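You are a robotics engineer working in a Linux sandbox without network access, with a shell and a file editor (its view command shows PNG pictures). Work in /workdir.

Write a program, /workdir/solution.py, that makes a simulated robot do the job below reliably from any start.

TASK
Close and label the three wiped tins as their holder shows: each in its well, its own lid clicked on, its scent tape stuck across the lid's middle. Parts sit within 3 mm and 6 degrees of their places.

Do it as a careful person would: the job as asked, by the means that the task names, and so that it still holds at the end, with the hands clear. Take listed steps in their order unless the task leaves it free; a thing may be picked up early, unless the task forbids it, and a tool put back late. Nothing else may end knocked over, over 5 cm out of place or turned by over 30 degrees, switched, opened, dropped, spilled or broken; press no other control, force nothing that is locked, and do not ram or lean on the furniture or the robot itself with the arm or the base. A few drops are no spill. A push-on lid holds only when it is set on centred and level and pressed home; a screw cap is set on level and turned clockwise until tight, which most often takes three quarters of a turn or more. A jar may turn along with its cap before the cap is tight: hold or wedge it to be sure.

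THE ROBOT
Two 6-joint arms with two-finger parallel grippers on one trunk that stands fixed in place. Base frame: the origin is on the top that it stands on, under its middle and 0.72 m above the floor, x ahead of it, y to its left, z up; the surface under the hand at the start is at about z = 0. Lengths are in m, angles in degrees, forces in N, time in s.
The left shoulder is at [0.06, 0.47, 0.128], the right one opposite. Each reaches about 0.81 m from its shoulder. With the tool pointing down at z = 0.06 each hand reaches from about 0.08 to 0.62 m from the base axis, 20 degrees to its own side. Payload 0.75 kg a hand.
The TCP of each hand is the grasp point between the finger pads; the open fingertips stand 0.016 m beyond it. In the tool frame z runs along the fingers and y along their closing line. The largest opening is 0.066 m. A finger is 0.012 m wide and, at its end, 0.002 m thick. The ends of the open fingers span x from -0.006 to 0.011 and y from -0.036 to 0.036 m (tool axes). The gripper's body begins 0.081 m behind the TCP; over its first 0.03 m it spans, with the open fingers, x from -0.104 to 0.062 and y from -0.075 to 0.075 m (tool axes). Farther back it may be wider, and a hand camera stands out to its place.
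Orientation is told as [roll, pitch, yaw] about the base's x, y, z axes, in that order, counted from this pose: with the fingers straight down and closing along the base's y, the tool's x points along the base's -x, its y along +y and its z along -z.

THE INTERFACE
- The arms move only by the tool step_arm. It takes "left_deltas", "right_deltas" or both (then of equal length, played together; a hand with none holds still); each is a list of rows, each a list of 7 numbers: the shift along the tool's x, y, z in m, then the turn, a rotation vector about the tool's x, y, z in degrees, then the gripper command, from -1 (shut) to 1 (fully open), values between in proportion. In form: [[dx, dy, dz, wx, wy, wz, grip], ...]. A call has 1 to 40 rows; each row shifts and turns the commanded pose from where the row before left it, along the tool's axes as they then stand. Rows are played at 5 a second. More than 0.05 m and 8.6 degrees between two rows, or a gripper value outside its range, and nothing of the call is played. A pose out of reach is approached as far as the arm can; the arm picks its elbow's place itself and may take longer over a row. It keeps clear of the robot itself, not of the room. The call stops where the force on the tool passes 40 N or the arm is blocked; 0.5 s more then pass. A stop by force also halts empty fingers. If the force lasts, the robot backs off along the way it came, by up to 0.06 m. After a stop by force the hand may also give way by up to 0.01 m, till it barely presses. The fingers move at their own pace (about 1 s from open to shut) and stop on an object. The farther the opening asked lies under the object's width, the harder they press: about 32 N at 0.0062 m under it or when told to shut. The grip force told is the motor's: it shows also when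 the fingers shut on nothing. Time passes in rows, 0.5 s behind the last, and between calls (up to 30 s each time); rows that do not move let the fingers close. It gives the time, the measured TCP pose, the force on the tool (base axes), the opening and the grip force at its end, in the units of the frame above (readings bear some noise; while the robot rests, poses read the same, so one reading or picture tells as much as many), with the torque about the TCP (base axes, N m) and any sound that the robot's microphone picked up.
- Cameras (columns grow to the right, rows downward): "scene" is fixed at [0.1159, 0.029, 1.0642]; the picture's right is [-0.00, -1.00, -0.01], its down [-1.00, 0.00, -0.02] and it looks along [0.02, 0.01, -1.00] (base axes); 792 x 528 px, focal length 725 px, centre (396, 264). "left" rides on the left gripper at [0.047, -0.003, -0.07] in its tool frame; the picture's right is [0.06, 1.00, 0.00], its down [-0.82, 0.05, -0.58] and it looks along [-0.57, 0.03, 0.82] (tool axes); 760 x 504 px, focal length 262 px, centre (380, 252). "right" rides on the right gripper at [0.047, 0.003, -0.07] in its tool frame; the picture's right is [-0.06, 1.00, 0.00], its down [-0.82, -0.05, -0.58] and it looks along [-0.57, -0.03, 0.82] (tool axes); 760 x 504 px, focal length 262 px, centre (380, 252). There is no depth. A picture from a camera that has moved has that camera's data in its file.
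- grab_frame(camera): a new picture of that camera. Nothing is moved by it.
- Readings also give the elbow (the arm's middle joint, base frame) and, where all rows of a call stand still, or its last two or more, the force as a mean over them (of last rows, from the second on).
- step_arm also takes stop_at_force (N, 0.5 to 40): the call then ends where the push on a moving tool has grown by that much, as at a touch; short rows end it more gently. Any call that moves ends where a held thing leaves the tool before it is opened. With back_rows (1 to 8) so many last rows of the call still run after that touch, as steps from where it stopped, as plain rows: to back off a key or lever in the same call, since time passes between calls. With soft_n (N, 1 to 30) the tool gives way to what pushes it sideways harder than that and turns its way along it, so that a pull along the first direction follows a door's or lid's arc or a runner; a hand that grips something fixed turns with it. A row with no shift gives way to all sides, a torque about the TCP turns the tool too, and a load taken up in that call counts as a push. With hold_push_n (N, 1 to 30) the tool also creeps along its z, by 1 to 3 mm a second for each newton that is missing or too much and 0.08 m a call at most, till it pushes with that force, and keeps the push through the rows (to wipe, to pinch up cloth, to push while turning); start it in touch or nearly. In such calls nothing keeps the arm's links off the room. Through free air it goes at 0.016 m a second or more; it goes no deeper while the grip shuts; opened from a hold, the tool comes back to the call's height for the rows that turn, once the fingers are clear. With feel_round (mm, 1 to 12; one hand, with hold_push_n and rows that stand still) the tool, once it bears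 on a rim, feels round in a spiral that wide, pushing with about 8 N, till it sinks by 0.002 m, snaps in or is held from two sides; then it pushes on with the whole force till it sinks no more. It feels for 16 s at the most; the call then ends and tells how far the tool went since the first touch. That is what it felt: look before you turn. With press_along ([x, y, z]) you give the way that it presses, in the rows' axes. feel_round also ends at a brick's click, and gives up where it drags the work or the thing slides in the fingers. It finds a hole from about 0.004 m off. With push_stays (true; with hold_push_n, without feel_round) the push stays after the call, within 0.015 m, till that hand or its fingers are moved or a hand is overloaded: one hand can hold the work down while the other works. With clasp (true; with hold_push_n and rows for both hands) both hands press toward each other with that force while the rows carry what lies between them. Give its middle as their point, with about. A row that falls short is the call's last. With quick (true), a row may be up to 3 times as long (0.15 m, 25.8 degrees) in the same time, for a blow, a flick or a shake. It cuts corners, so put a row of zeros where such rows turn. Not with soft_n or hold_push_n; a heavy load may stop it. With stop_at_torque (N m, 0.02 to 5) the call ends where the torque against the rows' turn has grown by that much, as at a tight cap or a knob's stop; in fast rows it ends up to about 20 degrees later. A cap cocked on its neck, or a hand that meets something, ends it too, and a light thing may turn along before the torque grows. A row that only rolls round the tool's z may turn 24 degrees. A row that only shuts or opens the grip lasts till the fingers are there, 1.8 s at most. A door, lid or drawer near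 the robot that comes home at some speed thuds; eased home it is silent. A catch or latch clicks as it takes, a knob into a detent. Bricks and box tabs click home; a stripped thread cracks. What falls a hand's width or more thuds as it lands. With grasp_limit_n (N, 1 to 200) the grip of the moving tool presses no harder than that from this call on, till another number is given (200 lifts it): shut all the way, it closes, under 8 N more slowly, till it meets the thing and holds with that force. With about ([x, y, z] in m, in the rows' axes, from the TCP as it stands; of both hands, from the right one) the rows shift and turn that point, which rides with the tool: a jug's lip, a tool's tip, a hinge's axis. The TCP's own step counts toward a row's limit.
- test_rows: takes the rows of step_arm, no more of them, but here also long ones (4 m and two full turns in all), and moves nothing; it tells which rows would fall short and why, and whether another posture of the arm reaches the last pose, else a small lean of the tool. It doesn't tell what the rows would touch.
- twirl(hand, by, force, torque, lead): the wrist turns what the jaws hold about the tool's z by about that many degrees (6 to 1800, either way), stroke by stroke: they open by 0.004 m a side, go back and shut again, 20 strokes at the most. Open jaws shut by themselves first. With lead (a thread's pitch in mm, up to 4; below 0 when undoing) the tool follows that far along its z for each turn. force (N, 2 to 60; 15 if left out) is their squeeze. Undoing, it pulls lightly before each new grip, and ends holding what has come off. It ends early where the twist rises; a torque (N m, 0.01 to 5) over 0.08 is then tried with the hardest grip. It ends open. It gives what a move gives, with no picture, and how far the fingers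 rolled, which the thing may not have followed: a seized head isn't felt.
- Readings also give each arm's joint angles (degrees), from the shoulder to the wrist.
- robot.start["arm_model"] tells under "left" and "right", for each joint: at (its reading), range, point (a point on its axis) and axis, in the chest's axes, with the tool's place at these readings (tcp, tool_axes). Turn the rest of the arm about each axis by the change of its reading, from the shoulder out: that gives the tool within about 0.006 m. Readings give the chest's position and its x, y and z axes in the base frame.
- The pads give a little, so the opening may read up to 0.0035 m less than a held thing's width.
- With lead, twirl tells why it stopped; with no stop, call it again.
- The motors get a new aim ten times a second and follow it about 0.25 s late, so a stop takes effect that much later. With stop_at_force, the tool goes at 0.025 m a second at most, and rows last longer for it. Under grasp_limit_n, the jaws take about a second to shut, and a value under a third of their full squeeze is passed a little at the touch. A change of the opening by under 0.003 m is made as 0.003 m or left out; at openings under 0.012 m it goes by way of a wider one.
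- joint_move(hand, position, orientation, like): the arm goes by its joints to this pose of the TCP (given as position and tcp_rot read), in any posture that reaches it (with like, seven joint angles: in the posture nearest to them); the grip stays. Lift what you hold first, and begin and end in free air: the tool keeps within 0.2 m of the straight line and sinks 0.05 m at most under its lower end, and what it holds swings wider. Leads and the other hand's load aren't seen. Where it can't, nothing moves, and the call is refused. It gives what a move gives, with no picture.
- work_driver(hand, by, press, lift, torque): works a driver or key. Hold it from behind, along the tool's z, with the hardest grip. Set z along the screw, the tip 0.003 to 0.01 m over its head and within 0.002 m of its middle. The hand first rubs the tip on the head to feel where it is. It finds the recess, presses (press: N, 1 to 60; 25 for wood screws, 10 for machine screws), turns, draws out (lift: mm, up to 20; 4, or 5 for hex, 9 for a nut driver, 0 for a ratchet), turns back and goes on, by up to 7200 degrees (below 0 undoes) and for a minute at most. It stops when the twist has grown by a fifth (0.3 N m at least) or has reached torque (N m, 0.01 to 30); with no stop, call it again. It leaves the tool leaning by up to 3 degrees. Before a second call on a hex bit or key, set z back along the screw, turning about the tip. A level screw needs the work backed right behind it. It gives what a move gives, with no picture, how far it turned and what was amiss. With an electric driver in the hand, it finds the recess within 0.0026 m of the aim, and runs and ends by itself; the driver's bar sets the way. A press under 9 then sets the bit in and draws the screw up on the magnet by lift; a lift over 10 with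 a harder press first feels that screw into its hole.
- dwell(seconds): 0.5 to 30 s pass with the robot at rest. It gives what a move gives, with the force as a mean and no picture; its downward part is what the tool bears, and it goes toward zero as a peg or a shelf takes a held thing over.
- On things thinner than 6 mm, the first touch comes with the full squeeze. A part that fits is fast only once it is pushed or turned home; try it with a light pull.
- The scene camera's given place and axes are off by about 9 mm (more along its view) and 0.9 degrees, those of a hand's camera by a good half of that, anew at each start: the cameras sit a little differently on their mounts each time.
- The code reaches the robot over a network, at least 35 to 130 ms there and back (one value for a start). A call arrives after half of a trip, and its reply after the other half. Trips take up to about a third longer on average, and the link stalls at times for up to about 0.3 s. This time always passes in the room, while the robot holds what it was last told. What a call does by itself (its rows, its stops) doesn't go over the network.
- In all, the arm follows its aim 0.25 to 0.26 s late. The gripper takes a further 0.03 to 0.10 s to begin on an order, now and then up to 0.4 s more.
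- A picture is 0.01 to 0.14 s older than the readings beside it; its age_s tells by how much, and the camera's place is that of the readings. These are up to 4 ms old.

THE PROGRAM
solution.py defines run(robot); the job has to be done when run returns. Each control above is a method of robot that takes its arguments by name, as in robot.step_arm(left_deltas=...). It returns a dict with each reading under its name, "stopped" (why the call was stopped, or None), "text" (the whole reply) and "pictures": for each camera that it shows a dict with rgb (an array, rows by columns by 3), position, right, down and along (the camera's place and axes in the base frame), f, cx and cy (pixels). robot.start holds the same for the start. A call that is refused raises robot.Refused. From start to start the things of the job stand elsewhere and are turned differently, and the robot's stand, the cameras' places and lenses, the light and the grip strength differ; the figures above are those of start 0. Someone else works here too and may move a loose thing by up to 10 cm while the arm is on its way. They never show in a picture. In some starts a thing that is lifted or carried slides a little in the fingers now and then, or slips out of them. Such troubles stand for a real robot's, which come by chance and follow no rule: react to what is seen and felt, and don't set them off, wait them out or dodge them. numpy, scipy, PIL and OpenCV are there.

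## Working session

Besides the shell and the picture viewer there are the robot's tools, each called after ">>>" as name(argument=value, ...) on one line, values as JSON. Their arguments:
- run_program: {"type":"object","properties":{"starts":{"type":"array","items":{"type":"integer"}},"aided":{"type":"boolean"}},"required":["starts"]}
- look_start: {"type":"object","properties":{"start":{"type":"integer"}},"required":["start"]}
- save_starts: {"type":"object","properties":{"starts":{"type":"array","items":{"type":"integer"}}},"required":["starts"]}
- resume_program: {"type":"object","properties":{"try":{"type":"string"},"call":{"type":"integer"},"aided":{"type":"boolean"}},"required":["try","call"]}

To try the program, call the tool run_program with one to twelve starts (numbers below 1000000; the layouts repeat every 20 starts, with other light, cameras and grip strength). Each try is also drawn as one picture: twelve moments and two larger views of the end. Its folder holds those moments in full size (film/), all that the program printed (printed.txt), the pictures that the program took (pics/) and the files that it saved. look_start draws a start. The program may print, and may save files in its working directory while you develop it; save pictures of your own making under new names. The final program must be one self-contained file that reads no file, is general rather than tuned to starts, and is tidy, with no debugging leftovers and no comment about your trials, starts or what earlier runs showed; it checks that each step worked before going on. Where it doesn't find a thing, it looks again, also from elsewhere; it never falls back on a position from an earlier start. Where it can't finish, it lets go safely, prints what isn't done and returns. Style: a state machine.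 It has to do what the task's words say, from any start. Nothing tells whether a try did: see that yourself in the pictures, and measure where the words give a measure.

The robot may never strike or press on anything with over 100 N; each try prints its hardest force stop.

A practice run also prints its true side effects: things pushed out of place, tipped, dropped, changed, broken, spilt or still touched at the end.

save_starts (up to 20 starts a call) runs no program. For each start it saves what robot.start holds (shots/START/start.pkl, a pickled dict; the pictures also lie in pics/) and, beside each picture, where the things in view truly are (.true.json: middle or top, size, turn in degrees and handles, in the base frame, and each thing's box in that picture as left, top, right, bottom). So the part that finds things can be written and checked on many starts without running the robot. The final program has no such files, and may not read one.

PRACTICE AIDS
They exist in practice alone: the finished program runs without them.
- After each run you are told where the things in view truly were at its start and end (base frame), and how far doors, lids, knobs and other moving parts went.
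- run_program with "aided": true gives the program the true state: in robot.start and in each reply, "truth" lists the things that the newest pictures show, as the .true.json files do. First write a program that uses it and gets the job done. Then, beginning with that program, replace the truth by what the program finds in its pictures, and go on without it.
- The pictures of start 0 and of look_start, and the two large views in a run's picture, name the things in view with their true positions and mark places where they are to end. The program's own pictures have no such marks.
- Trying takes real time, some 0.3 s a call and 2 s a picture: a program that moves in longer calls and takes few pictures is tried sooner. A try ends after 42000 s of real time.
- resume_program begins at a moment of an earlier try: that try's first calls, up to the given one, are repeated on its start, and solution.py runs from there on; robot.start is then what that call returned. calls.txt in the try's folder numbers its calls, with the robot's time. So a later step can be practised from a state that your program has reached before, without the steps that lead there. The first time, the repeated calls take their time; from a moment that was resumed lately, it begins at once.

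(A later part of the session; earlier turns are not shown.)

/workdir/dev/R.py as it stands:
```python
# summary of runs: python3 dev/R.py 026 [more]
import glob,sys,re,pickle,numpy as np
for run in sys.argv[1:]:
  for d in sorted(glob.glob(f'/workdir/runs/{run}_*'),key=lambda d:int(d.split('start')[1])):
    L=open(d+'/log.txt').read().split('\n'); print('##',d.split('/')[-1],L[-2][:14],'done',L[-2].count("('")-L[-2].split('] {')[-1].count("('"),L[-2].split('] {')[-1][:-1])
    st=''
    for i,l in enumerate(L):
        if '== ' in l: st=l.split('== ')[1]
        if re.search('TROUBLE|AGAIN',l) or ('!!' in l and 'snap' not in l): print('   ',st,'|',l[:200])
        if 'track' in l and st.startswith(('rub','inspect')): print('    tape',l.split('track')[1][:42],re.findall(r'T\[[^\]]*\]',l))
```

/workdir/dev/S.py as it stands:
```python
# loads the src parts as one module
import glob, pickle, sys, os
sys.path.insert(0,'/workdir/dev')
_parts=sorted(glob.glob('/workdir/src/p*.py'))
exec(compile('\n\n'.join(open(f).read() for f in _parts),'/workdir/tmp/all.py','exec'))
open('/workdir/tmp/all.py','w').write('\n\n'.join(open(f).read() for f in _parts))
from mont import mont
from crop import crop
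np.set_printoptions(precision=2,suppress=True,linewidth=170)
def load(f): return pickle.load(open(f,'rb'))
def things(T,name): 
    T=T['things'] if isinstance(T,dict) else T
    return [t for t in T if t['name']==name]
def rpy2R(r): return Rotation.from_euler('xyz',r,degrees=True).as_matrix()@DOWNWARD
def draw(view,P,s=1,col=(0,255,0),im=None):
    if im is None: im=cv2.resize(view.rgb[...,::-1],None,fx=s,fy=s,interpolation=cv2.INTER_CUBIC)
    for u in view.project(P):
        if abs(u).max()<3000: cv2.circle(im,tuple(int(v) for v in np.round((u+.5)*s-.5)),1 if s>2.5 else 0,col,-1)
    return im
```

>>> run_program(starts=[5,6,10,8,9,12], aided=true)

```text
start 5: the program ran to its end; ended at 604 s after 504 calls; force stops 0; side effects: none; picture: runs/035_start5/film.png
truly, at the start (base frame, m): tin holder middle [0.259, 0.157, 0.011], turned -85.0 degrees; wiped tin middle [0.329, 0.463, 0.023], turned -89.0 degrees; scent tape middle [0.247, -0.128, 0.07], turned 17.0 degrees; wiped tin middle [0.331, 0.387, 0.023], turned -89.0 degrees; scent tape middle [0.224, -0.034, 0.07], turned 10.0 degrees; wiped tin middle [0.327, 0.539, 0.023], turned -89.0 degrees; scent tape middle [0.235, -0.081, 0.07], turned 15.0 degrees; push lid middle [0.251, 0.385, 0.01], turned -89.0 degrees; push lid middle [0.247, 0.537, 0.01], turned -89.0 degrees; push lid middle [0.249, 0.461, 0.01], turned -89.0 degrees; tape block middle [0.262, -0.074, 0.035], turned -76.0 degrees; paper tissue middle [0.415, -0.037, 0.0], its own corners [[0.343, -0.023, 0.0], [0.397, -0.108, 0.0], [0.487, -0.051, 0.0], [0.433, 0.034, 0.0]], 100% lying open; scale light button middle [0.462, 0.083, 0.024], slid to -0.0 (shut 0.0, open 0.001); scale tare button middle [0.46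, 0.1, 0.024], slid to -0.0 (shut 0.0, open 0.001); scale power button middle [0.457, 0.117, 0.024], slid to -0.0 (shut 0.0, open 0.001); rag middle [0.5, 0.025, 0.009], its own corners [[0.454, 0.058, 0.005], [0.473, -0.006, 0.001], [0.539, -0.009, 0.005], [0.538, 0.057, 0.006]], 56% lying open
truly, at the end (base frame, m): tin holder middle [0.259, 0.156, 0.011], turned -86.0 degrees; wiped tin middle [0.267, 0.236, 0.029], turned -91.0 degrees; scent tape middle [0.268, 0.236, 0.05], turned 60.0 degrees; wiped tin middle [0.273, 0.157, 0.029], turned -130.0 degrees; scent tape middle [0.273, 0.157, 0.05], turned 57.0 degrees; wiped tin middle [0.279, 0.076, 0.029], turned -135.0 degrees; scent tape middle [0.279, 0.077, 0.05], turned 44.0 degrees; push lid middle [0.267, 0.236, 0.044], turned -90.0 degrees; push lid middle [0.273, 0.157, 0.044], turned -114.0 degrees; push lid middle [0.279, 0.076, 0.044], turned -134.0 degrees; enamel tray middle [0.289, 0.462, 0.005], turned -89.0 degrees; fresh tissue middle [0.329, -0.35, 0.001], its own corners [[0.281, -0.295, 0.001], [0.27, -0.394, 0.0], [0.373, -0.405, 0.0], [0.382, -0.305, 0.0]], 100% lying open; crumpled tissue middle [0.355, 0.274, 0.009], its own corners [[0.328, 0.31, 0.006], [0.334, 0.247, 0.0], [0.382, 0.244, 0.0], [0.376, 0.299, 0.001]], 61% lying open; probe thermometer middle [0.501, 0.48, 0.009], turned 22.0 degrees; tin lid middle [0.454, 0.396, 0.006], turned -90.0 degrees; lighter middle [0.444, 0.318, 0.006], turned -60.0 degrees
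truly, parts that move: scale light button slides from 0 (shut) to 1 (open) mm: -0 at the start, -0 to -0 on the way, -0 at the end; scale tare button slides from 0 (shut) to 1 (open) mm: -0 at the start, -0 to -0 on the way, -0 at the end; scale power button slides from 0 (shut) to 1 (open) mm: -0 at the start, -0 to -0 on the way, -0 at the end; lighter button slides from 0 (shut) to 4 (open) mm: -0 at the start, -0 to -0 on the way, -0 at the end; thermometer power button slides from 0 (shut) to 1 (open) mm: -0 at the start, -0 to -0 on the way, -0 at the end; thermometer hold button slides from 0 (shut) to 1 (open) mm: -0 at the start, -0 to -0 on the way, -0 at the end

start 6: the program ran to its end; ended at 542 s after 426 calls; force stops 0; side effects: scent tape amber is still touched; picture: runs/035_start6/film.png
truly, at the start (base frame, m): tin holder middle [0.256, 0.119, 0.011], turned -91.0 degrees; wiped tin middle [0.334, 0.402, 0.023], turned -85.0 degrees; scent tape middle [0.209, -0.175, 0.07], turned -21.0 degrees; wiped tin middle [0.341, 0.326, 0.023], turned -85.0 degrees; scent tape middle [0.248, -0.087, 0.07], turned -28.0 degrees; wiped tin middle [0.327, 0.478, 0.023], turned -85.0 degrees; scent tape middle [0.228, -0.131, 0.07], turned -23.0 degrees; push lid middle [0.261, 0.319, 0.01], turned -85.0 degrees; push lid middle [0.247, 0.47, 0.01], turned -85.0 degrees; push lid middle [0.254, 0.395, 0.01], turned -85.0 degrees; tape block middle [0.253, -0.142, 0.035], turned -114.0 degrees; paper tissue middle [0.415, -0.087, 0.0], its own corners [[0.343, -0.074, 0.0], [0.397, -0.158, 0.0], [0.487, -0.101, 0.0], [0.433, -0.017, 0.0]], 100% lying open; crumpled tissue middle [0.355, 0.224, 0.009], its own corners [[0.328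, 0.26, 0.006], [0.334, 0.197, 0.0], [0.382, 0.194, 0.0], [0.376, 0.249, 0.001]], 61% lying open; scale light button middle [0.462, 0.033, 0.024], slid to -0.0 (shut 0.0, open 0.001); scale tare button middle [0.46, 0.05, 0.024], slid to -0.0 (shut 0.0, open 0.001); rag middle [0.5, -0.025, 0.009], its own corners [[0.454, 0.008, 0.005], [0.473, -0.056, 0.001], [0.539, -0.059, 0.005], [0.538, 0.007, 0.006]], 56% lying open
truly, at the end (base frame, m): tin holder middle [0.256, 0.119, 0.011], turned -91.0 degrees; wiped tin middle [0.27, 0.197, 0.029], turned -92.0 degrees; scent tape middle [0.271, 0.197, 0.05], turned 76.0 degrees; wiped tin middle [0.27, 0.119, 0.029], turned -131.0 degrees; scent tape middle [0.27, 0.119, 0.05], turned 91.0 degrees; wiped tin middle [0.268, 0.038, 0.029], turned -133.0 degrees; scent tape middle [0.275, 0.04, 0.102], turned 14.0 degrees; push lid middle [0.27, 0.197, 0.044], turned -91.0 degrees; push lid middle [0.27, 0.119, 0.044], turned -111.0 degrees; push lid middle [0.268, 0.038, 0.044], turned -134.0 degrees; scale power button middle [0.457, 0.067, 0.024], slid to -0.0 (shut 0.0, open 0.001); scale tare button middle [0.46, 0.05, 0.024], slid to -0.0 (shut 0.0, open 0.001); scale light button middle [0.462, 0.033, 0.024], slid to -0.0 (shut 0.0, open 0.001); tape block middle [0.25, -0.14, 0.035], turned -114.0 degrees; paper tissue middle [0.415, -0.087, 0.0], its own corners [[0.343, -0.074, 0.0], [0.397, -0.158, 0.0], [0.487, -0.101, 0.0], [0.433, -0.017, 0.0]], 100% lying open; crumpled tissue middle [0.355, 0.224, 0.009], its own corners [[0.328, 0.26, 0.006], [0.334, 0.197, 0.0], [0.382, 0.194, 0.0], [0.376, 0.249, 0.001]], 61% lying open
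truly, parts that move: scale light button slides from 0 (shut) to 1 (open) mm: -0 at the start, -0 to -0 on the way, -0 at the end; scale tare button slides from 0 (shut) to 1 (open) mm: -0 at the start, -0 to -0 on the way, -0 at the end; scale power button slides from 0 (shut) to 1 (open) mm: -0 at the start, -0 to -0 on the way, -0 at the end; lighter button slides from 0 (shut) to 4 (open) mm: -0 at the start, -0 to -0 on the way, -0 at the end; thermometer power button slides from 0 (shut) to 1 (open) mm: -0 at the start, -0 to -0 on the way, -0 at the end; thermometer hold button slides from 0 (shut) to 1 (open) mm: -0 at the start, -0 to -0 on the way, -0 at the end
lay: the tape isn't in the fingers
stand_by: the right hand can't reach [0.25, 0.05, 0.12]
stand_by: the right hand can't reach [0.25, 0.05, 0.12]
stand_by: the right hand can't reach [0.25, 0.05, 0.12]
stand_by: the right hand can't reach [0.25, 0.05, 0.12]
stand_by: the right hand can't reach [0.25, 0.05, 0.12]
stand_by: the right hand can't reach [0.25, 0.05, 0.12]
stand_by: the right hand can't reach [0.25, 0.05, 0.12]
stand_by: the right hand can't reach [0.25, 0.05, 0.12]
stand_by: the right hand can't reach [0.25, 0.05, 0.12]
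Not done: the tin for well 3 isn't labelled.

start 10: the program ran to its end; ended at 706 s after 538 calls; force stops 0; side effects: none; picture: runs/035_start10/film.png
truly, at the start (base frame, m): tin holder middle [0.256, 0.076, 0.011], turned 176.0 degrees; wiped tin middle [0.335, 0.409, 0.023], turned -97.0 degrees; scent tape middle [0.24, -0.177, 0.07], turned -10.0 degrees; wiped tin middle [0.326, 0.334, 0.023], turned -97.0 degrees; scent tape middle [0.261, -0.083, 0.07], turned -17.0 degrees; wiped tin middle [0.344, 0.485, 0.023], turned -97.0 degrees; scent tape middle [0.25, -0.13, 0.07], turned -12.0 degrees; push lid middle [0.246, 0.343, 0.01], turned -97.0 degrees; push lid middle [0.265, 0.494, 0.01], turned -97.0 degrees; push lid middle [0.256, 0.419, 0.01], turned -97.0 degrees; tape block middle [0.277, -0.136, 0.035], turned -103.0 degrees; paper tissue middle [0.415, -0.087, 0.0], its own corners [[0.343, -0.074, 0.0], [0.397, -0.158, 0.0], [0.487, -0.101, 0.0], [0.433, -0.017, 0.0]], 100% lying open; crumpled tissue middle [0.355, 0.224, 0.009], its own corners [[0.328, 0.26, 0.006], [0.334, 0.197, 0.0], [0.382, 0.194, 0.0], [0.376, 0.249, 0.001]], 61% lying open; scale light button middle [0.462, 0.033, 0.024], slid to -0.0 (shut 0.0, open 0.001); rag middle [0.5, -0.025, 0.009], its own corners [[0.454, 0.008, 0.005], [0.473, -0.056, 0.001], [0.539, -0.059, 0.005], [0.538, 0.007, 0.006]], 56% lying open; lighter middle [0.444, 0.268, 0.006], turned -60.0 degrees
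truly, at the end (base frame, m): tin holder middle [0.256, 0.076, 0.011], turned 176.0 degrees; wiped tin middle [0.335, 0.056, 0.029], turned -93.0 degrees; scent tape middle [0.335, 0.055, 0.05], turned 29.0 degrees; wiped tin middle [0.255, 0.062, 0.029], turned -146.0 degrees; scent tape middle [0.185, 0.073, 0.05], turned 77.0 degrees; wiped tin middle [0.173, 0.069, 0.029], turned -159.0 degrees; scent tape middle [0.172, 0.068, 0.051], turned 106.0 degrees; push lid middle [0.335, 0.056, 0.044], turned -108.0 degrees; push lid middle [0.255, 0.062, 0.044], turned -116.0 degrees; push lid middle [0.173, 0.069, 0.044], turned -157.0 degrees; enamel tray middle [0.295, 0.414, 0.005], turned -97.0 degrees; fresh tissue middle [0.329, -0.4, 0.001], its own corners [[0.28, -0.345, 0.001], [0.27, -0.444, 0.0], [0.373, -0.455, 0.0], [0.382, -0.356, 0.0]], 100% lying open; spoon middle [0.34, -0.285, 0.009], turned 6.0 degrees; probe thermometer middle [0.501, 0.43, 0.009], turned 22.0 degrees; tin lid middle [0.495, -0.4, 0.049], turned -50.0 degrees; crumpled tissue middle [0.355, 0.224, 0.009], its own corners [[0.328, 0.26, 0.006], [0.334, 0.197, 0.0], [0.382, 0.194, 0.0], [0.376, 0.249, 0.001]], 61% lying open
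truly, parts that move: scale light button slides from 0 (shut) to 1 (open) mm: -0 at the start, -0 to -0 on the way, -0 at the end; lighter button slides from 0 (shut) to 4 (open) mm: -0 at the start, -0 to -0 on the way, -0 at the end; scale tare button slides from 0 (shut) to 1 (open) mm: -0 at the start, -0 to -0 on the way, -0 at the end; scale power button slides from 0 (shut) to 1 (open) mm: -0 at the start, -0 to -0 on the way, -0 at the end; thermometer power button slides from 0 (shut) to 1 (open) mm: -0 at the start, -0 to -0 on the way, -0 at the end; thermometer hold button slides from 0 (shut) to 1 (open) mm: -0 at the start, -0 to -0 on the way, -0 at the end
lay: the left hand doesn't get to [0.27, 0.09, 0.12]
lay: the lid isn't where it was
peel: the tapes aren't to be found
peel: the tapes aren't to be found
peel: the tapes aren't to be found
Not done: the tin for well 2 isn't labelled.

start 8: the program ran to its end; ended at 590 s after 472 calls; force stops 0; side effects: none; picture: runs/035_start8/film.png
truly, at the start (base frame, m): tin holder middle [0.207, 0.065, 0.011], turned -88.0 degrees; wiped tin middle [0.294, 0.353, 0.023], turned -89.0 degrees; scent tape middle [0.209, -0.256, 0.07], turned 6.0 degrees; wiped tin middle [0.295, 0.277, 0.023], turned -89.0 degrees; scent tape middle [0.204, -0.16, 0.07], turned -1.0 degrees; wiped tin middle [0.293, 0.429, 0.023], turned -89.0 degrees; scent tape middle [0.206, -0.208, 0.07], turned 4.0 degrees; push lid middle [0.215, 0.276, 0.01], turned -89.0 degrees; push lid middle [0.213, 0.428, 0.01], turned -89.0 degrees; push lid middle [0.214, 0.352, 0.01], turned -89.0 degrees; crumpled tissue middle [0.305, 0.174, 0.009], its own corners [[0.278, 0.21, 0.006], [0.284, 0.147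, 0.0], [0.332, 0.144, 0.0], [0.326, 0.199, 0.001]], 61% lying open; wooden stick middle [0.484, 0.103, 0.046], turned -108.0 degrees; lighter button middle [0.417, 0.19, 0.006], slid to -0.0 (shut 0.0, open 0.004); wooden stick middle [0.486, 0.178, 0.046], turned -148.0 degrees; lighter middle [0.394, 0.218, 0.006], turned -60.0 degrees; scale power button middle [0.407, 0.017, 0.024], slid to -0.0 (shut 0.0, open 0.001)
truly, at the end (base frame, m): tin holder middle [0.207, 0.064, 0.011], turned -88.0 degrees; wiped tin middle [0.218, 0.144, 0.029], turned -109.0 degrees; scent tape middle [0.219, 0.143, 0.05], turned 93.0 degrees; wiped tin middle [0.22, 0.065, 0.029], turned -146.0 degrees; scent tape middle [0.221, 0.066, 0.05], turned 89.0 degrees; wiped tin middle [0.223, -0.017, 0.029], turned -151.0 degrees; scent tape middle [0.223, -0.016, 0.05], turned 58.0 degrees; push lid middle [0.218, 0.144, 0.044], turned -106.0 degrees; push lid middle [0.22, 0.065, 0.044], turned -131.0 degrees; push lid middle [0.223, -0.017, 0.044], turned -148.0 degrees; fresh tissue middle [0.279, -0.45, 0.001], its own corners [[0.231, -0.395, 0.001], [0.22, -0.494, 0.0], [0.323, -0.505, 0.0], [0.332, -0.405, 0.0]], 100% lying open; enamel tray middle [0.254, 0.352, 0.005], turned -89.0 degrees; spoon middle [0.29, -0.335, 0.009], turned 6.0 degrees; tin lid middle [0.445, -0.45, 0.049], turned -50.0 degrees; probe thermometer middle [0.451, 0.38, 0.009], turned 22.0 degrees; empty tin middle [0.445, -0.45, 0.027], turned -50.0 degrees
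truly, parts that move: lighter button slides from 0 (shut) to 4 (open) mm: -0 at the start, -0 to -0 on the way, -0 at the end; scale power button slides from 0 (shut) to 1 (open) mm: -0 at the start, -0 to -0 on the way, -0 at the end; thermometer power button slides from 0 (shut) to 1 (open) mm: -0 at the start, -0 to -0 on the way, -0 at the end; scale tare button slides from 0 (shut) to 1 (open) mm: -0 at the start, -0 to -0 on the way, -0 at the end; scale light button slides from 0 (shut) to 1 (open) mm: -0 at the start, -0 to -0 on the way, -0 at the end; thermometer hold button slides from 0 (shut) to 1 (open) mm: -0 at the start, -0 to -0 on the way, -0 at the end

start 9: the program ran to its end; ended at 565 s after 454 calls; force stops 0; side effects: none; picture: runs/035_start9/film.png
truly, at the start (base frame, m): tin holder middle [0.205, 0.083, 0.011], turned -89.0 degrees; wiped tin middle [0.295, 0.417, 0.023], turned -91.0 degrees; scent tape middle [0.194, -0.197, 0.07], turned 10.0 degrees; wiped tin middle [0.294, 0.341, 0.023], turned -91.0 degrees; scent tape middle [0.183, -0.102, 0.07], turned 3.0 degrees; wiped tin middle [0.297, 0.493, 0.023], turned -91.0 degrees; scent tape middle [0.188, -0.15, 0.07], turned 8.0 degrees; push lid middle [0.214, 0.343, 0.01], turned -91.0 degrees; push lid middle [0.217, 0.495, 0.01], turned -91.0 degrees; push lid middle [0.215, 0.419, 0.01], turned -91.0 degrees; scale light button middle [0.412, 0.033, 0.024], slid to -0.0 (shut 0.0, open 0.001); paper tissue middle [0.365, -0.087, 0.0], its own corners [[0.293, -0.074, 0.0], [0.347, -0.158, 0.0], [0.437, -0.101, 0.0], [0.383, -0.017, 0.0]], 100% lying open; scale tare button middle [0.41, 0.05, 0.024], slid to -0.0 (shut 0.0, open 0.001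); rag middle [0.45, -0.025, 0.009], its own corners [[0.404, 0.008, 0.005], [0.423, -0.056, 0.001], [0.489, -0.059, 0.005], [0.488, 0.007, 0.006]], 56% lying open; scale power button middle [0.407, 0.067, 0.024], slid to -0.0 (shut 0.0, open 0.001); tape block middle [0.216, -0.147, 0.035], turned -83.0 degrees
truly, at the end (base frame, m): tin holder middle [0.206, 0.083, 0.011], turned -89.0 degrees; wiped tin middle [0.218, 0.163, 0.029], turned -111.0 degrees; scent tape middle [0.218, 0.163, 0.05], turned 88.0 degrees; wiped tin middle [0.218, 0.082, 0.029], turned -144.0 degrees; scent tape middle [0.22, 0.081, 0.05], turned 39.0 degrees; wiped tin middle [0.221, 0.003, 0.029], turned -147.0 degrees; scent tape middle [0.222, 0.003, 0.05], turned 87.0 degrees; push lid middle [0.218, 0.163, 0.044], turned -106.0 degrees; push lid middle [0.218, 0.082, 0.044], turned 172.0 degrees; push lid middle [0.221, 0.003, 0.044], turned -148.0 degrees; enamel tray middle [0.255, 0.418, 0.005], turned -91.0 degrees; fresh tissue middle [0.279, -0.4, 0.001], its own corners [[0.23, -0.345, 0.001], [0.22, -0.444, 0.0], [0.323, -0.455, 0.0], [0.332, -0.356, 0.0]], 100% lying open; probe thermometer middle [0.451, 0.43, 0.009], turned 22.0 degrees; tin lid middle [0.445, -0.4, 0.049], turned -50.0 degrees; spoon middle [0.29, -0.285, 0.009], turned 6.0 degrees; tin lid middle [0.405, 0.346, 0.006], turned -90.0 degrees
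truly, parts that move: scale light button slides from 0 (shut) to 1 (open) mm: -0 at the start, -0 to -0 on the way, -0 at the end; scale tare button slides from 0 (shut) to 1 (open) mm: -0 at the start, -0 to -0 on the way, -0 at the end; scale power button slides from 0 (shut) to 1 (open) mm: -0 at the start, -0 to -0 on the way, -0 at the end; lighter button slides from 0 (shut) to 4 (open) mm: -0 at the start, -0 to -0 on the way, -0 at the end; thermometer power button slides from 0 (shut) to 1 (open) mm: -0 at the start, -0 to -0 on the way, -0 at the end; thermometer hold button slides from 0 (shut) to 1 (open) mm: -0 at the start, -0 to -0 on the way, -0 at the end

start 12: the program ran to its end; ended at 565 s after 433 calls; force stops 0; side effects: none; picture: runs/035_start12/film.png
truly, at the start (base frame, m): tin holder middle [0.21, 0.055, 0.011], turned -90.0 degrees; wiped tin middle [0.293, 0.367, 0.023], turned -88.0 degrees; scent tape middle [0.215, -0.218, 0.07], turned 2.0 degrees; wiped tin middle [0.295, 0.291, 0.023], turned -88.0 degrees; scent tape middle [0.217, -0.122, 0.07], turned -5.0 degrees; wiped tin middle [0.29, 0.443, 0.023], turned -88.0 degrees; scent tape middle [0.216, -0.17, 0.07], turned 0.0 degrees; push lid middle [0.215, 0.288, 0.01], turned -88.0 degrees; push lid middle [0.21, 0.439, 0.01], turned -88.0 degrees; push lid middle [0.213, 0.364, 0.01], turned -88.0 degrees; tape block middle [0.243, -0.171, 0.035], turned -91.0 degrees; wooden stick middle [0.486, 0.178, 0.046], turned -148.0 degrees; lighter middle [0.394, 0.218, 0.006], turned -60.0 degrees; lighter button middle [0.417, 0.19, 0.006], slid to -0.0 (shut 0.0, open 0.004); crumpled tissue middle [0.305, 0.174, 0.009], its own corners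 [[0.278, 0.21, 0.006], [0.284, 0.147, 0.0], [0.332, 0.144, 0.0], [0.326, 0.199, 0.001]], 61% lying open; wooden stick middle [0.484, 0.103, 0.046], turned -108.0 degrees
truly, at the end (base frame, m): tin holder middle [0.211, 0.054, 0.011], turned -90.0 degrees; wiped tin middle [0.225, 0.135, 0.029], turned -108.0 degrees; scent tape middle [0.225, 0.135, 0.05], turned 90.0 degrees; wiped tin middle [0.224, 0.053, 0.029], turned -142.0 degrees; scent tape middle [0.224, 0.053, 0.05], turned 44.0 degrees; wiped tin middle [0.223, -0.027, 0.029], turned -147.0 degrees; scent tape middle [0.224, -0.027, 0.05], turned 39.0 degrees; push lid middle [0.225, 0.135, 0.044], turned -106.0 degrees; push lid middle [0.224, 0.053, 0.044], turned -126.0 degrees; push lid middle [0.223, -0.027, 0.044], turned -147.0 degrees; fresh tissue middle [0.279, -0.45, 0.001], its own corners [[0.23, -0.395, 0.001], [0.22, -0.494, 0.0], [0.323, -0.505, 0.0], [0.332, -0.406, 0.0]], 100% lying open; enamel tray middle [0.253, 0.365, 0.005], turned -88.0 degrees; spoon middle [0.29, -0.335, 0.009], turned 6.0 degrees; tin lid middle [0.445, -0.45, 0.049], turned -50.0 degrees; probe thermometer middle [0.451, 0.38, 0.009], turned 22.0 degrees; empty tin middle [0.445, -0.45, 0.027], turned -50.0 degrees
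truly, parts that move: lighter button slides from 0 (shut) to 4 (open) mm: -0 at the start, -0 to -0 on the way, -0 at the end; thermometer power button slides from 0 (shut) to 1 (open) mm: -0 at the start, -0 to -0 on the way, -0 at the end; scale power button slides from 0 (shut) to 1 (open) mm: -0 at the start, -0 to -0 on the way, -0 at the end; scale tare button slides from 0 (shut) to 1 (open) mm: -0 at the start, -0 to -0 on the way, -0 at the end; scale light button slides from 0 (shut) to 1 (open) mm: -0 at the start, -0 to -0 on the way, -0 at the end; thermometer hold button slides from 0 (shut) to 1 (open) mm: -0 at the start, -0 to -0 on the way, -0 at the end
```

```bash
cd /workdir && python3 dev/R.py 035 | cut -c1-190; grep -n "== peel ('tape', 2)" -A32 runs/035_start6/log.txt | cut -c1-230
```

```text
## 035_start5 [504 604s] end done 9 
    tape  [ 0.5 -0.7  0.1 -0.2 -0.   0.5] q 0.89 (a ['T[268. 236.  50.]', 'T[267. 236.  44.]']
    tape  [-0.4  0.2  0.1 -0.1 -0.  -3.1] q 0.97 (a ['T[273. 157.  50.]', 'T[273. 157.  44.]']
    tape  [ 0.   1.1  0.1 -0.1 -0.1 -0.9] q 0.97 (a ['T[279.  77.  50.]', 'T[279.  76.  44.]']
## 035_start6 [426 542s] end done 8 ('tape', 2): 10
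    tape  [ 0.2 -0.9  0.1 -0.1  0.   0.7] q 0.96 (a ['T[271. 197.  50.]', 'T[270. 197.  44.]']
    tape  [-0.4 -0.2  0.2 -0.1 -0.   0.6] q 0.92 (a ['T[270. 119.  50.]', 'T[270. 119.  44.]']
    lay ('tape', 2) | [426 542s] TROUBLE lay the tape isn't in the fingers
    stand_by ('tape', 2) | [426 542s] TROUBLE stand_by the right hand can't reach [0.25, 0.05, 0.12]
    stand_by ('tape', 2) | [426 542s] TROUBLE stand_by the right hand can't reach [0.25, 0.05, 0.12]
    stand_by ('tape', 2) | [426 542s] TROUBLE stand_by the right hand can't reach [0.25, 0.05, 0.12]
    stand_by ('tape', 2) | [426 542s] TROUBLE stand_by the right hand can't reach [0.25, 0.05, 0.12]
    stand_by ('tape', 2) | [426 542s] TROUBLE stand_by the right hand can't reach [0.25, 0.05, 0.12]
    stand_by ('tape', 2) | [426 542s] TROUBLE stand_by the right hand can't reach [0.25, 0.05, 0.12]
    stand_by ('tape', 2) | [426 542s] TROUBLE stand_by the right hand can't reach [0.25, 0.05, 0.12]
    stand_by ('tape', 2) | [426 542s] TROUBLE stand_by the right hand can't reach [0.25, 0.05, 0.12]
    stand_by ('tape', 2) | [426 542s] TROUBLE stand_by the right hand can't reach [0.25, 0.05, 0.12]
## 035_start8 [472 590s] end done 9 
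    tape  [-0.4 -0.8  0.  -0.  -0.   2.6] q 0.90 (a ['T[219. 144.  50.]', 'T[218. 144.  44.]']
    tape  [ 0.8 -0.6  0.2 -0.1 -0.  -1. ] q 0.96 (a ['T[221.  66.  50.]', 'T[220.  65.  44.]']
    tape  [ 0.2  0.   0.   0.  -0.  -2.4] q 0.94 (a ['T[223. -16.  50.]', 'T[223. -17.  44.]']
## 035_start9 [454 565s] end done 9 
    tape  [ 0.3  0.1  0.1 -0.1 -0.  -1. ] q 0.96 (a ['T[218. 163.  50.]', 'T[218. 163.  44.]']
    tape  [ 0.5 -0.9  0.2 -0.2 -0.  -5.5] q 0.73 (a ['T[220.  81.  50.]', 'T[218.  82.  44.]']
    tape  [ 0.4 -0.3  0.1 -0.1  0.  -2.5] q 0.93 (a ['T[222.   3.  50.]', 'T[221.   3.  44.]']
## 035_start10 [538 706s] end done 8 ('tape', 1): 5
    tape  [-0.2 -0.1  0.2 -0.2 -0.  -0.9] q 0.80 (a ['T[335.  55.  50.]', 'T[335.  56.  44.]']
    lay ('tape', 1) | [384 484s] TROUBLE lay the left hand doesn't get to [0.27, 0.09, 0.12]
    lay ('tape', 1) | [392 498s] TROUBLE lay the lid isn't where it was
    peel ('tape', 1) | [422 544s] TROUBLE peel the tapes aren't to be found
    peel ('tape', 1) | [445 576s] TROUBLE peel the tapes aren't to be found
    peel ('tape', 1) | [468 609s] TROUBLE peel the tapes aren't to be found
    tape  [-0.9  1.6 -0.1  0.   0.  15.8] q 0.66 (a ['T[172.  68.  51.]', 'T[173.  69.  44.]']
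## 035_start12 [433 565s] end done 9 
    tape  [ 0.7  0.4  0.1 -0.1 -0.  -0.3] q 0.95 (a ['T[225. 136.  50.]', 'T[225. 135.  44.]']
    tape  [ 0.3 -0.2  0.1 -0.1 -0.  -1. ] q 0.95 (a ['T[224.  53.  50.]', 'T[224.  53.  44.]']
    tape  [ 0.5  0.3  0.  -0.  -0.  -6.5] q 0.97 (a ['T[224. -27.  50.]', 'T[223. -27.  44.]']
285:[401 505s] == peel ('tape', 2)
286-[407 517s] view 74 peel
287-[407 517s]   upd ('tape', 2) True surprise 2.2 [ 226.2 -126.1   70.3] T[ 227. -130.   70.] z[0.07, 0.071] tilt0 yaw-23.0
288-[407 517s]   tape ('tape', 2) True q 0.94 [0.23, 0.35, 0.85]
289-[409 519s] view 75 peel
290-[409 519s]   upd ('tape', 2) True surprise 1.2 [ 226.1 -126.1   70.2] T[ 227. -130.   70.] z[0.07, 0.071] tilt0 yaw-23.0
291-[409 519s]   tape ('tape', 2) True q 0.89 [0.22, 0.38, 0.79]
292-[420 532s]   grip right 0 0.0 31.0 [ 213.6 -120.3   72.7]
293-[422 534s] view 76 peel
294-[422 534s] == lay ('tape', 2)
295-[422 534s]   plan (np.float64(4.963330002295786), 15, 52) swing 30
296-[424 539s] view 77 lay
297-[424 539s]   upd ('lid', 2) True surprise 0.3 [263.6  43.2  49.9] T[268.  38.  44.] z[0.038, 0.05] tilt0 yaw-134.0
298-[424 539s]   round ('lid', 2) True q 0.74 0.77 90 [263.6  43.   49.8] tilt 2.8 T[268.  38.  44.] z[0.038, 0.05] tilt0 yaw-134.0
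299-[426 542s] view 78 lay
300-[426 542s]   track None q 0.18 None T[275.  40. 102.] z[0.093, 0.11] tilt32 yaw15.0 lid [263.6  43.2  49.9] T[268.  38.  44.] z[0.038, 0.05] tilt0 yaw-134.0
301-[426 542s] TROUBLE lay the tape isn't in the fingers
302-[426 542s] == stand_by ('tape', 2)
303-[426 542s] TROUBLE stand_by the right hand can't reach [0.25, 0.05, 0.12]
304-[426 542s] == stand_by ('tape', 2)
305-[426 542s] TROUBLE stand_by the right hand can't reach [0.25, 0.05, 0.12]
306-[426 542s] == stand_by ('tape', 2)
307-[426 542s] TROUBLE stand_by the right hand can't reach [0.25, 0.05, 0.12]
308-[426 542s] == stand_by ('tape', 2)
309-[426 542s] TROUBLE stand_by the right hand can't reach [0.25, 0.05, 0.12]
310-[426 542s] == stand_by ('tape', 2)
311-[426 542s] TROUBLE stand_by the right hand can't reach [0.25, 0.05, 0.12]
312-[426 542s] == stand_by ('tape', 2)
313-[426 542s] TROUBLE stand_by the right hand can't reach [0.25, 0.05, 0.12]
314-[426 542s] == stand_by ('tape', 2)
315-[426 542s] TROUBLE stand_by the right hand can't reach [0.25, 0.05, 0.12]
316-[426 542s] == stand_by ('tape', 2)
317-[426 542s] TROUBLE stand_by the right hand can't reach [0.25, 0.05, 0.12]
```

```bash
cd /workdir && grep -n "== peel ('tape', 1)" -A60 runs/035_start10/log.txt | head -75 | cut -c1-200
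```

```text
254:[357 448s] == peel ('tape', 1)
255-[363 459s] view 63 peel
256-[363 459s]   upd ('tape', 1) True surprise 0.2 [251.9 -87.9  70.3] T[262. -83.  70.] z[0.07, 0.071] tilt0 yaw-16.0
257-[363 459s]   tape ('tape', 1) True q 0.96 [0.25, 0.85, 0.37]
258-[365 460s] view 64 peel
259-[365 460s]   upd ('tape', 1) True surprise 0.7 [252.  -87.9  70.3] T[262. -83.  70.] z[0.07, 0.071] tilt0 yaw-16.0
260-[365 460s]   tape ('tape', 1) True q 0.93 [0.2, 0.76, 0.31]
261-[378 475s]   grip right 0 0.0 31.7 [238.2 -82.1  76.9]
262-[380 478s] view 65 peel
263-[380 478s] == lay ('tape', 1)
264-[380 478s]   plan (9.534049970999893, 60, 52) swing 30
265-[384 484s] TROUBLE lay the left hand doesn't get to [0.27, 0.09, 0.12]
266-[384 484s] == stand_by ('tape', 1)
267-[390 494s] view 66 stand_by_sight_well
268-[390 494s]   upd ('lid', 1) True surprise 0.6 [247.5  58.5  50. ] T[255.  62.  44.] z[0.038, 0.05] tilt0 yaw-116.0
269-[390 494s]   round ('lid', 1) True q 0.58 0.65 90 [247.6  58.5  51. ] tilt 3.0 T[255.  62.  44.] z[0.038, 0.05] tilt0 yaw-116.0
270-[390 494s] == lay ('tape', 1)
271-[390 494s]   plan (2.350082170704442, 90, 52) swing 30
272-[392 498s] view 67 lay
273-[392 498s]   round ('lid', 1) False q 0.35 0.34 90 [247.   53.4  49.8] tilt 0.3 T[255.  62.  44.] z[0.038, 0.05] tilt0 yaw-116.0
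274-[392 498s] TROUBLE lay the lid isn't where it was
275-[392 498s] == stand_by ('tape', 1)
276-[396 508s] == back_off ('tape', 1)
277-[397 509s]   grip right 0.024 0.024 0.0 [238.8 -81.4  76.9]
278-[398 511s] == withdraw ('tape', 1)
279-[399 513s]   grip left 0.066 0.0657 0.1 [239.7 418.4 200.7]
280:[401 515s] == peel ('tape', 1)
281-[406 524s] view 68 peel_find_tapes
282-[408 526s] view 69 peel_find_tapes
283-[410 529s] view 70 peel_find_tapes
284-[412 531s] view 71 peel_find_tapes
285-[414 534s] view 72 peel_find_tapes
286-[416 536s] view 73 peel_find_tapes
287-[418 539s] view 74 peel_find_tapes
288-[420 542s] view 75 peel_find_tapes
289-[422 544s] view 76 peel_find_tapes
290-[422 544s] TROUBLE peel the tapes aren't to be found
291-[422 544s] == back_off ('tape', 1)
292-[423 547s]   grip right 0.024 0.0243 0.0 [ 378.3 -303.9  150.1]
293-[423 547s] == withdraw ('tape', 1)
294-[424 548s]   grip left 0.066 0.0657 0.0 [239.9 419.  201.2]
295:[424 548s] == peel ('tape', 1)
296-[429 556s] view 77 peel_find_tapes
297-[431 558s] view 78 peel_find_tapes
298-[433 561s] view 79 peel_find_tapes
299-[435 563s] view 80 peel_find_tapes
300-[437 566s] view 81 peel_find_tapes
301-[439 568s] view 82 peel_find_tapes
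302-[441 571s] view 83 peel_find_tapes
303-[443 574s] view 84 peel_find_tapes
304-[445 576s] view 85 peel_find_tapes
305-[445 576s] TROUBLE peel the tapes aren't to be found
306-[445 576s] == back_off ('tape', 1)
307-[446 580s]   grip right 0.024 0.0243 0.1 [ 378.  -304.7  149.6]
308-[446 580s] == withdraw ('tape', 1)
309-[447 581s]   grip left 0.066 0.0657 0.1 [239.7 420.3 201. ]
310:[447 581s] == peel ('tape', 1)
311-[452 588s] view 86 peel_find_tapes
312-[454 591s] view 87 peel_find_tapes
313-[456 593s] view 88 peel_find_tapes
314-[458 596s] view 89 peel_find_tapes
315-[460 598s] view 90 peel_find_tapes
316-[462 601s] view 91 peel_find_tapes
317-[464 603s] view 92 peel_find_tapes
318-[466 607s] view 93 peel_find_tapes
319-[468 609s] view 94 peel_find_tapes
320-[468 609s] TROUBLE peel the tapes aren't to be found
321-[468 609s] == back_off ('tape', 1)
322-[469 612s]   grip right 0.024 0.0246 0.1 [ 377.8 -304.6  149.2]
323-[469 612s] == withdraw ('tape', 1)
324-[470 613s]   grip left 0.066 0.0657 0.0 [241.  420.3 201.7]
325-[470 613s] == peel ('tape', 2)
326-[473 618s] view 95 peel
327-[473 618s]   upd ('tape', 2) True surprise 0.6 [ 241.1 -134.8   70.3] T[ 252. -130.   70.] z[0.07, 0.071] tilt0 yaw-11.0
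328-[473 618s]   tape ('tape', 2) True q 0.91 [0.25, 0.42, 0.98]
```

```bash
cd /workdir/dev && cat V.py | head -40; python3 V.py 035_start6 2 1 0 0 760 504 76 77 78 && cp ../tmp/v.png ../tmp/v1.png; python3 V.py 035_start10 2 1 0 0 760 504 65 66 67 68
```

```text
from S import *
def lv(f):
    d=load(f); p=dict(d['pic'])
    if p['rgb'].ndim<3: p['rgb']=cv2.imdecode(p['rgb'],1)
    v=View(p); v.camera=Pose(**d['cam']); v.tool=Pose(**d['tool']); v.d=d
    if d.get('mount'):
        for side in (-1,1): v.hide(v.tool(finger_body(side,d['width'])),4)
    return v
def vf(run,n): return glob.glob(f'/workdir/runs/{run}*/{int(n):03d}_*.pkl')[0]
if __name__=='__main__':
    # V.py run cols scale x0 y0 x1 y1 n...
    a=sys.argv; b=list(map(int,a[4:8])); s=float(a[3])
    mont([cv2.resize(lv(vf(*(n.split(':') if ':' in n else (a[1],n)))).rgb[b[1]:b[3],b[0]:b[2],::-1],None,fx=s,fy=s,interpolation=cv2.INTER_CUBIC if s>1 else cv2.INTER_AREA) for n in a[8:]],'/workdir/tmp/v.png',int(a[2]))
```

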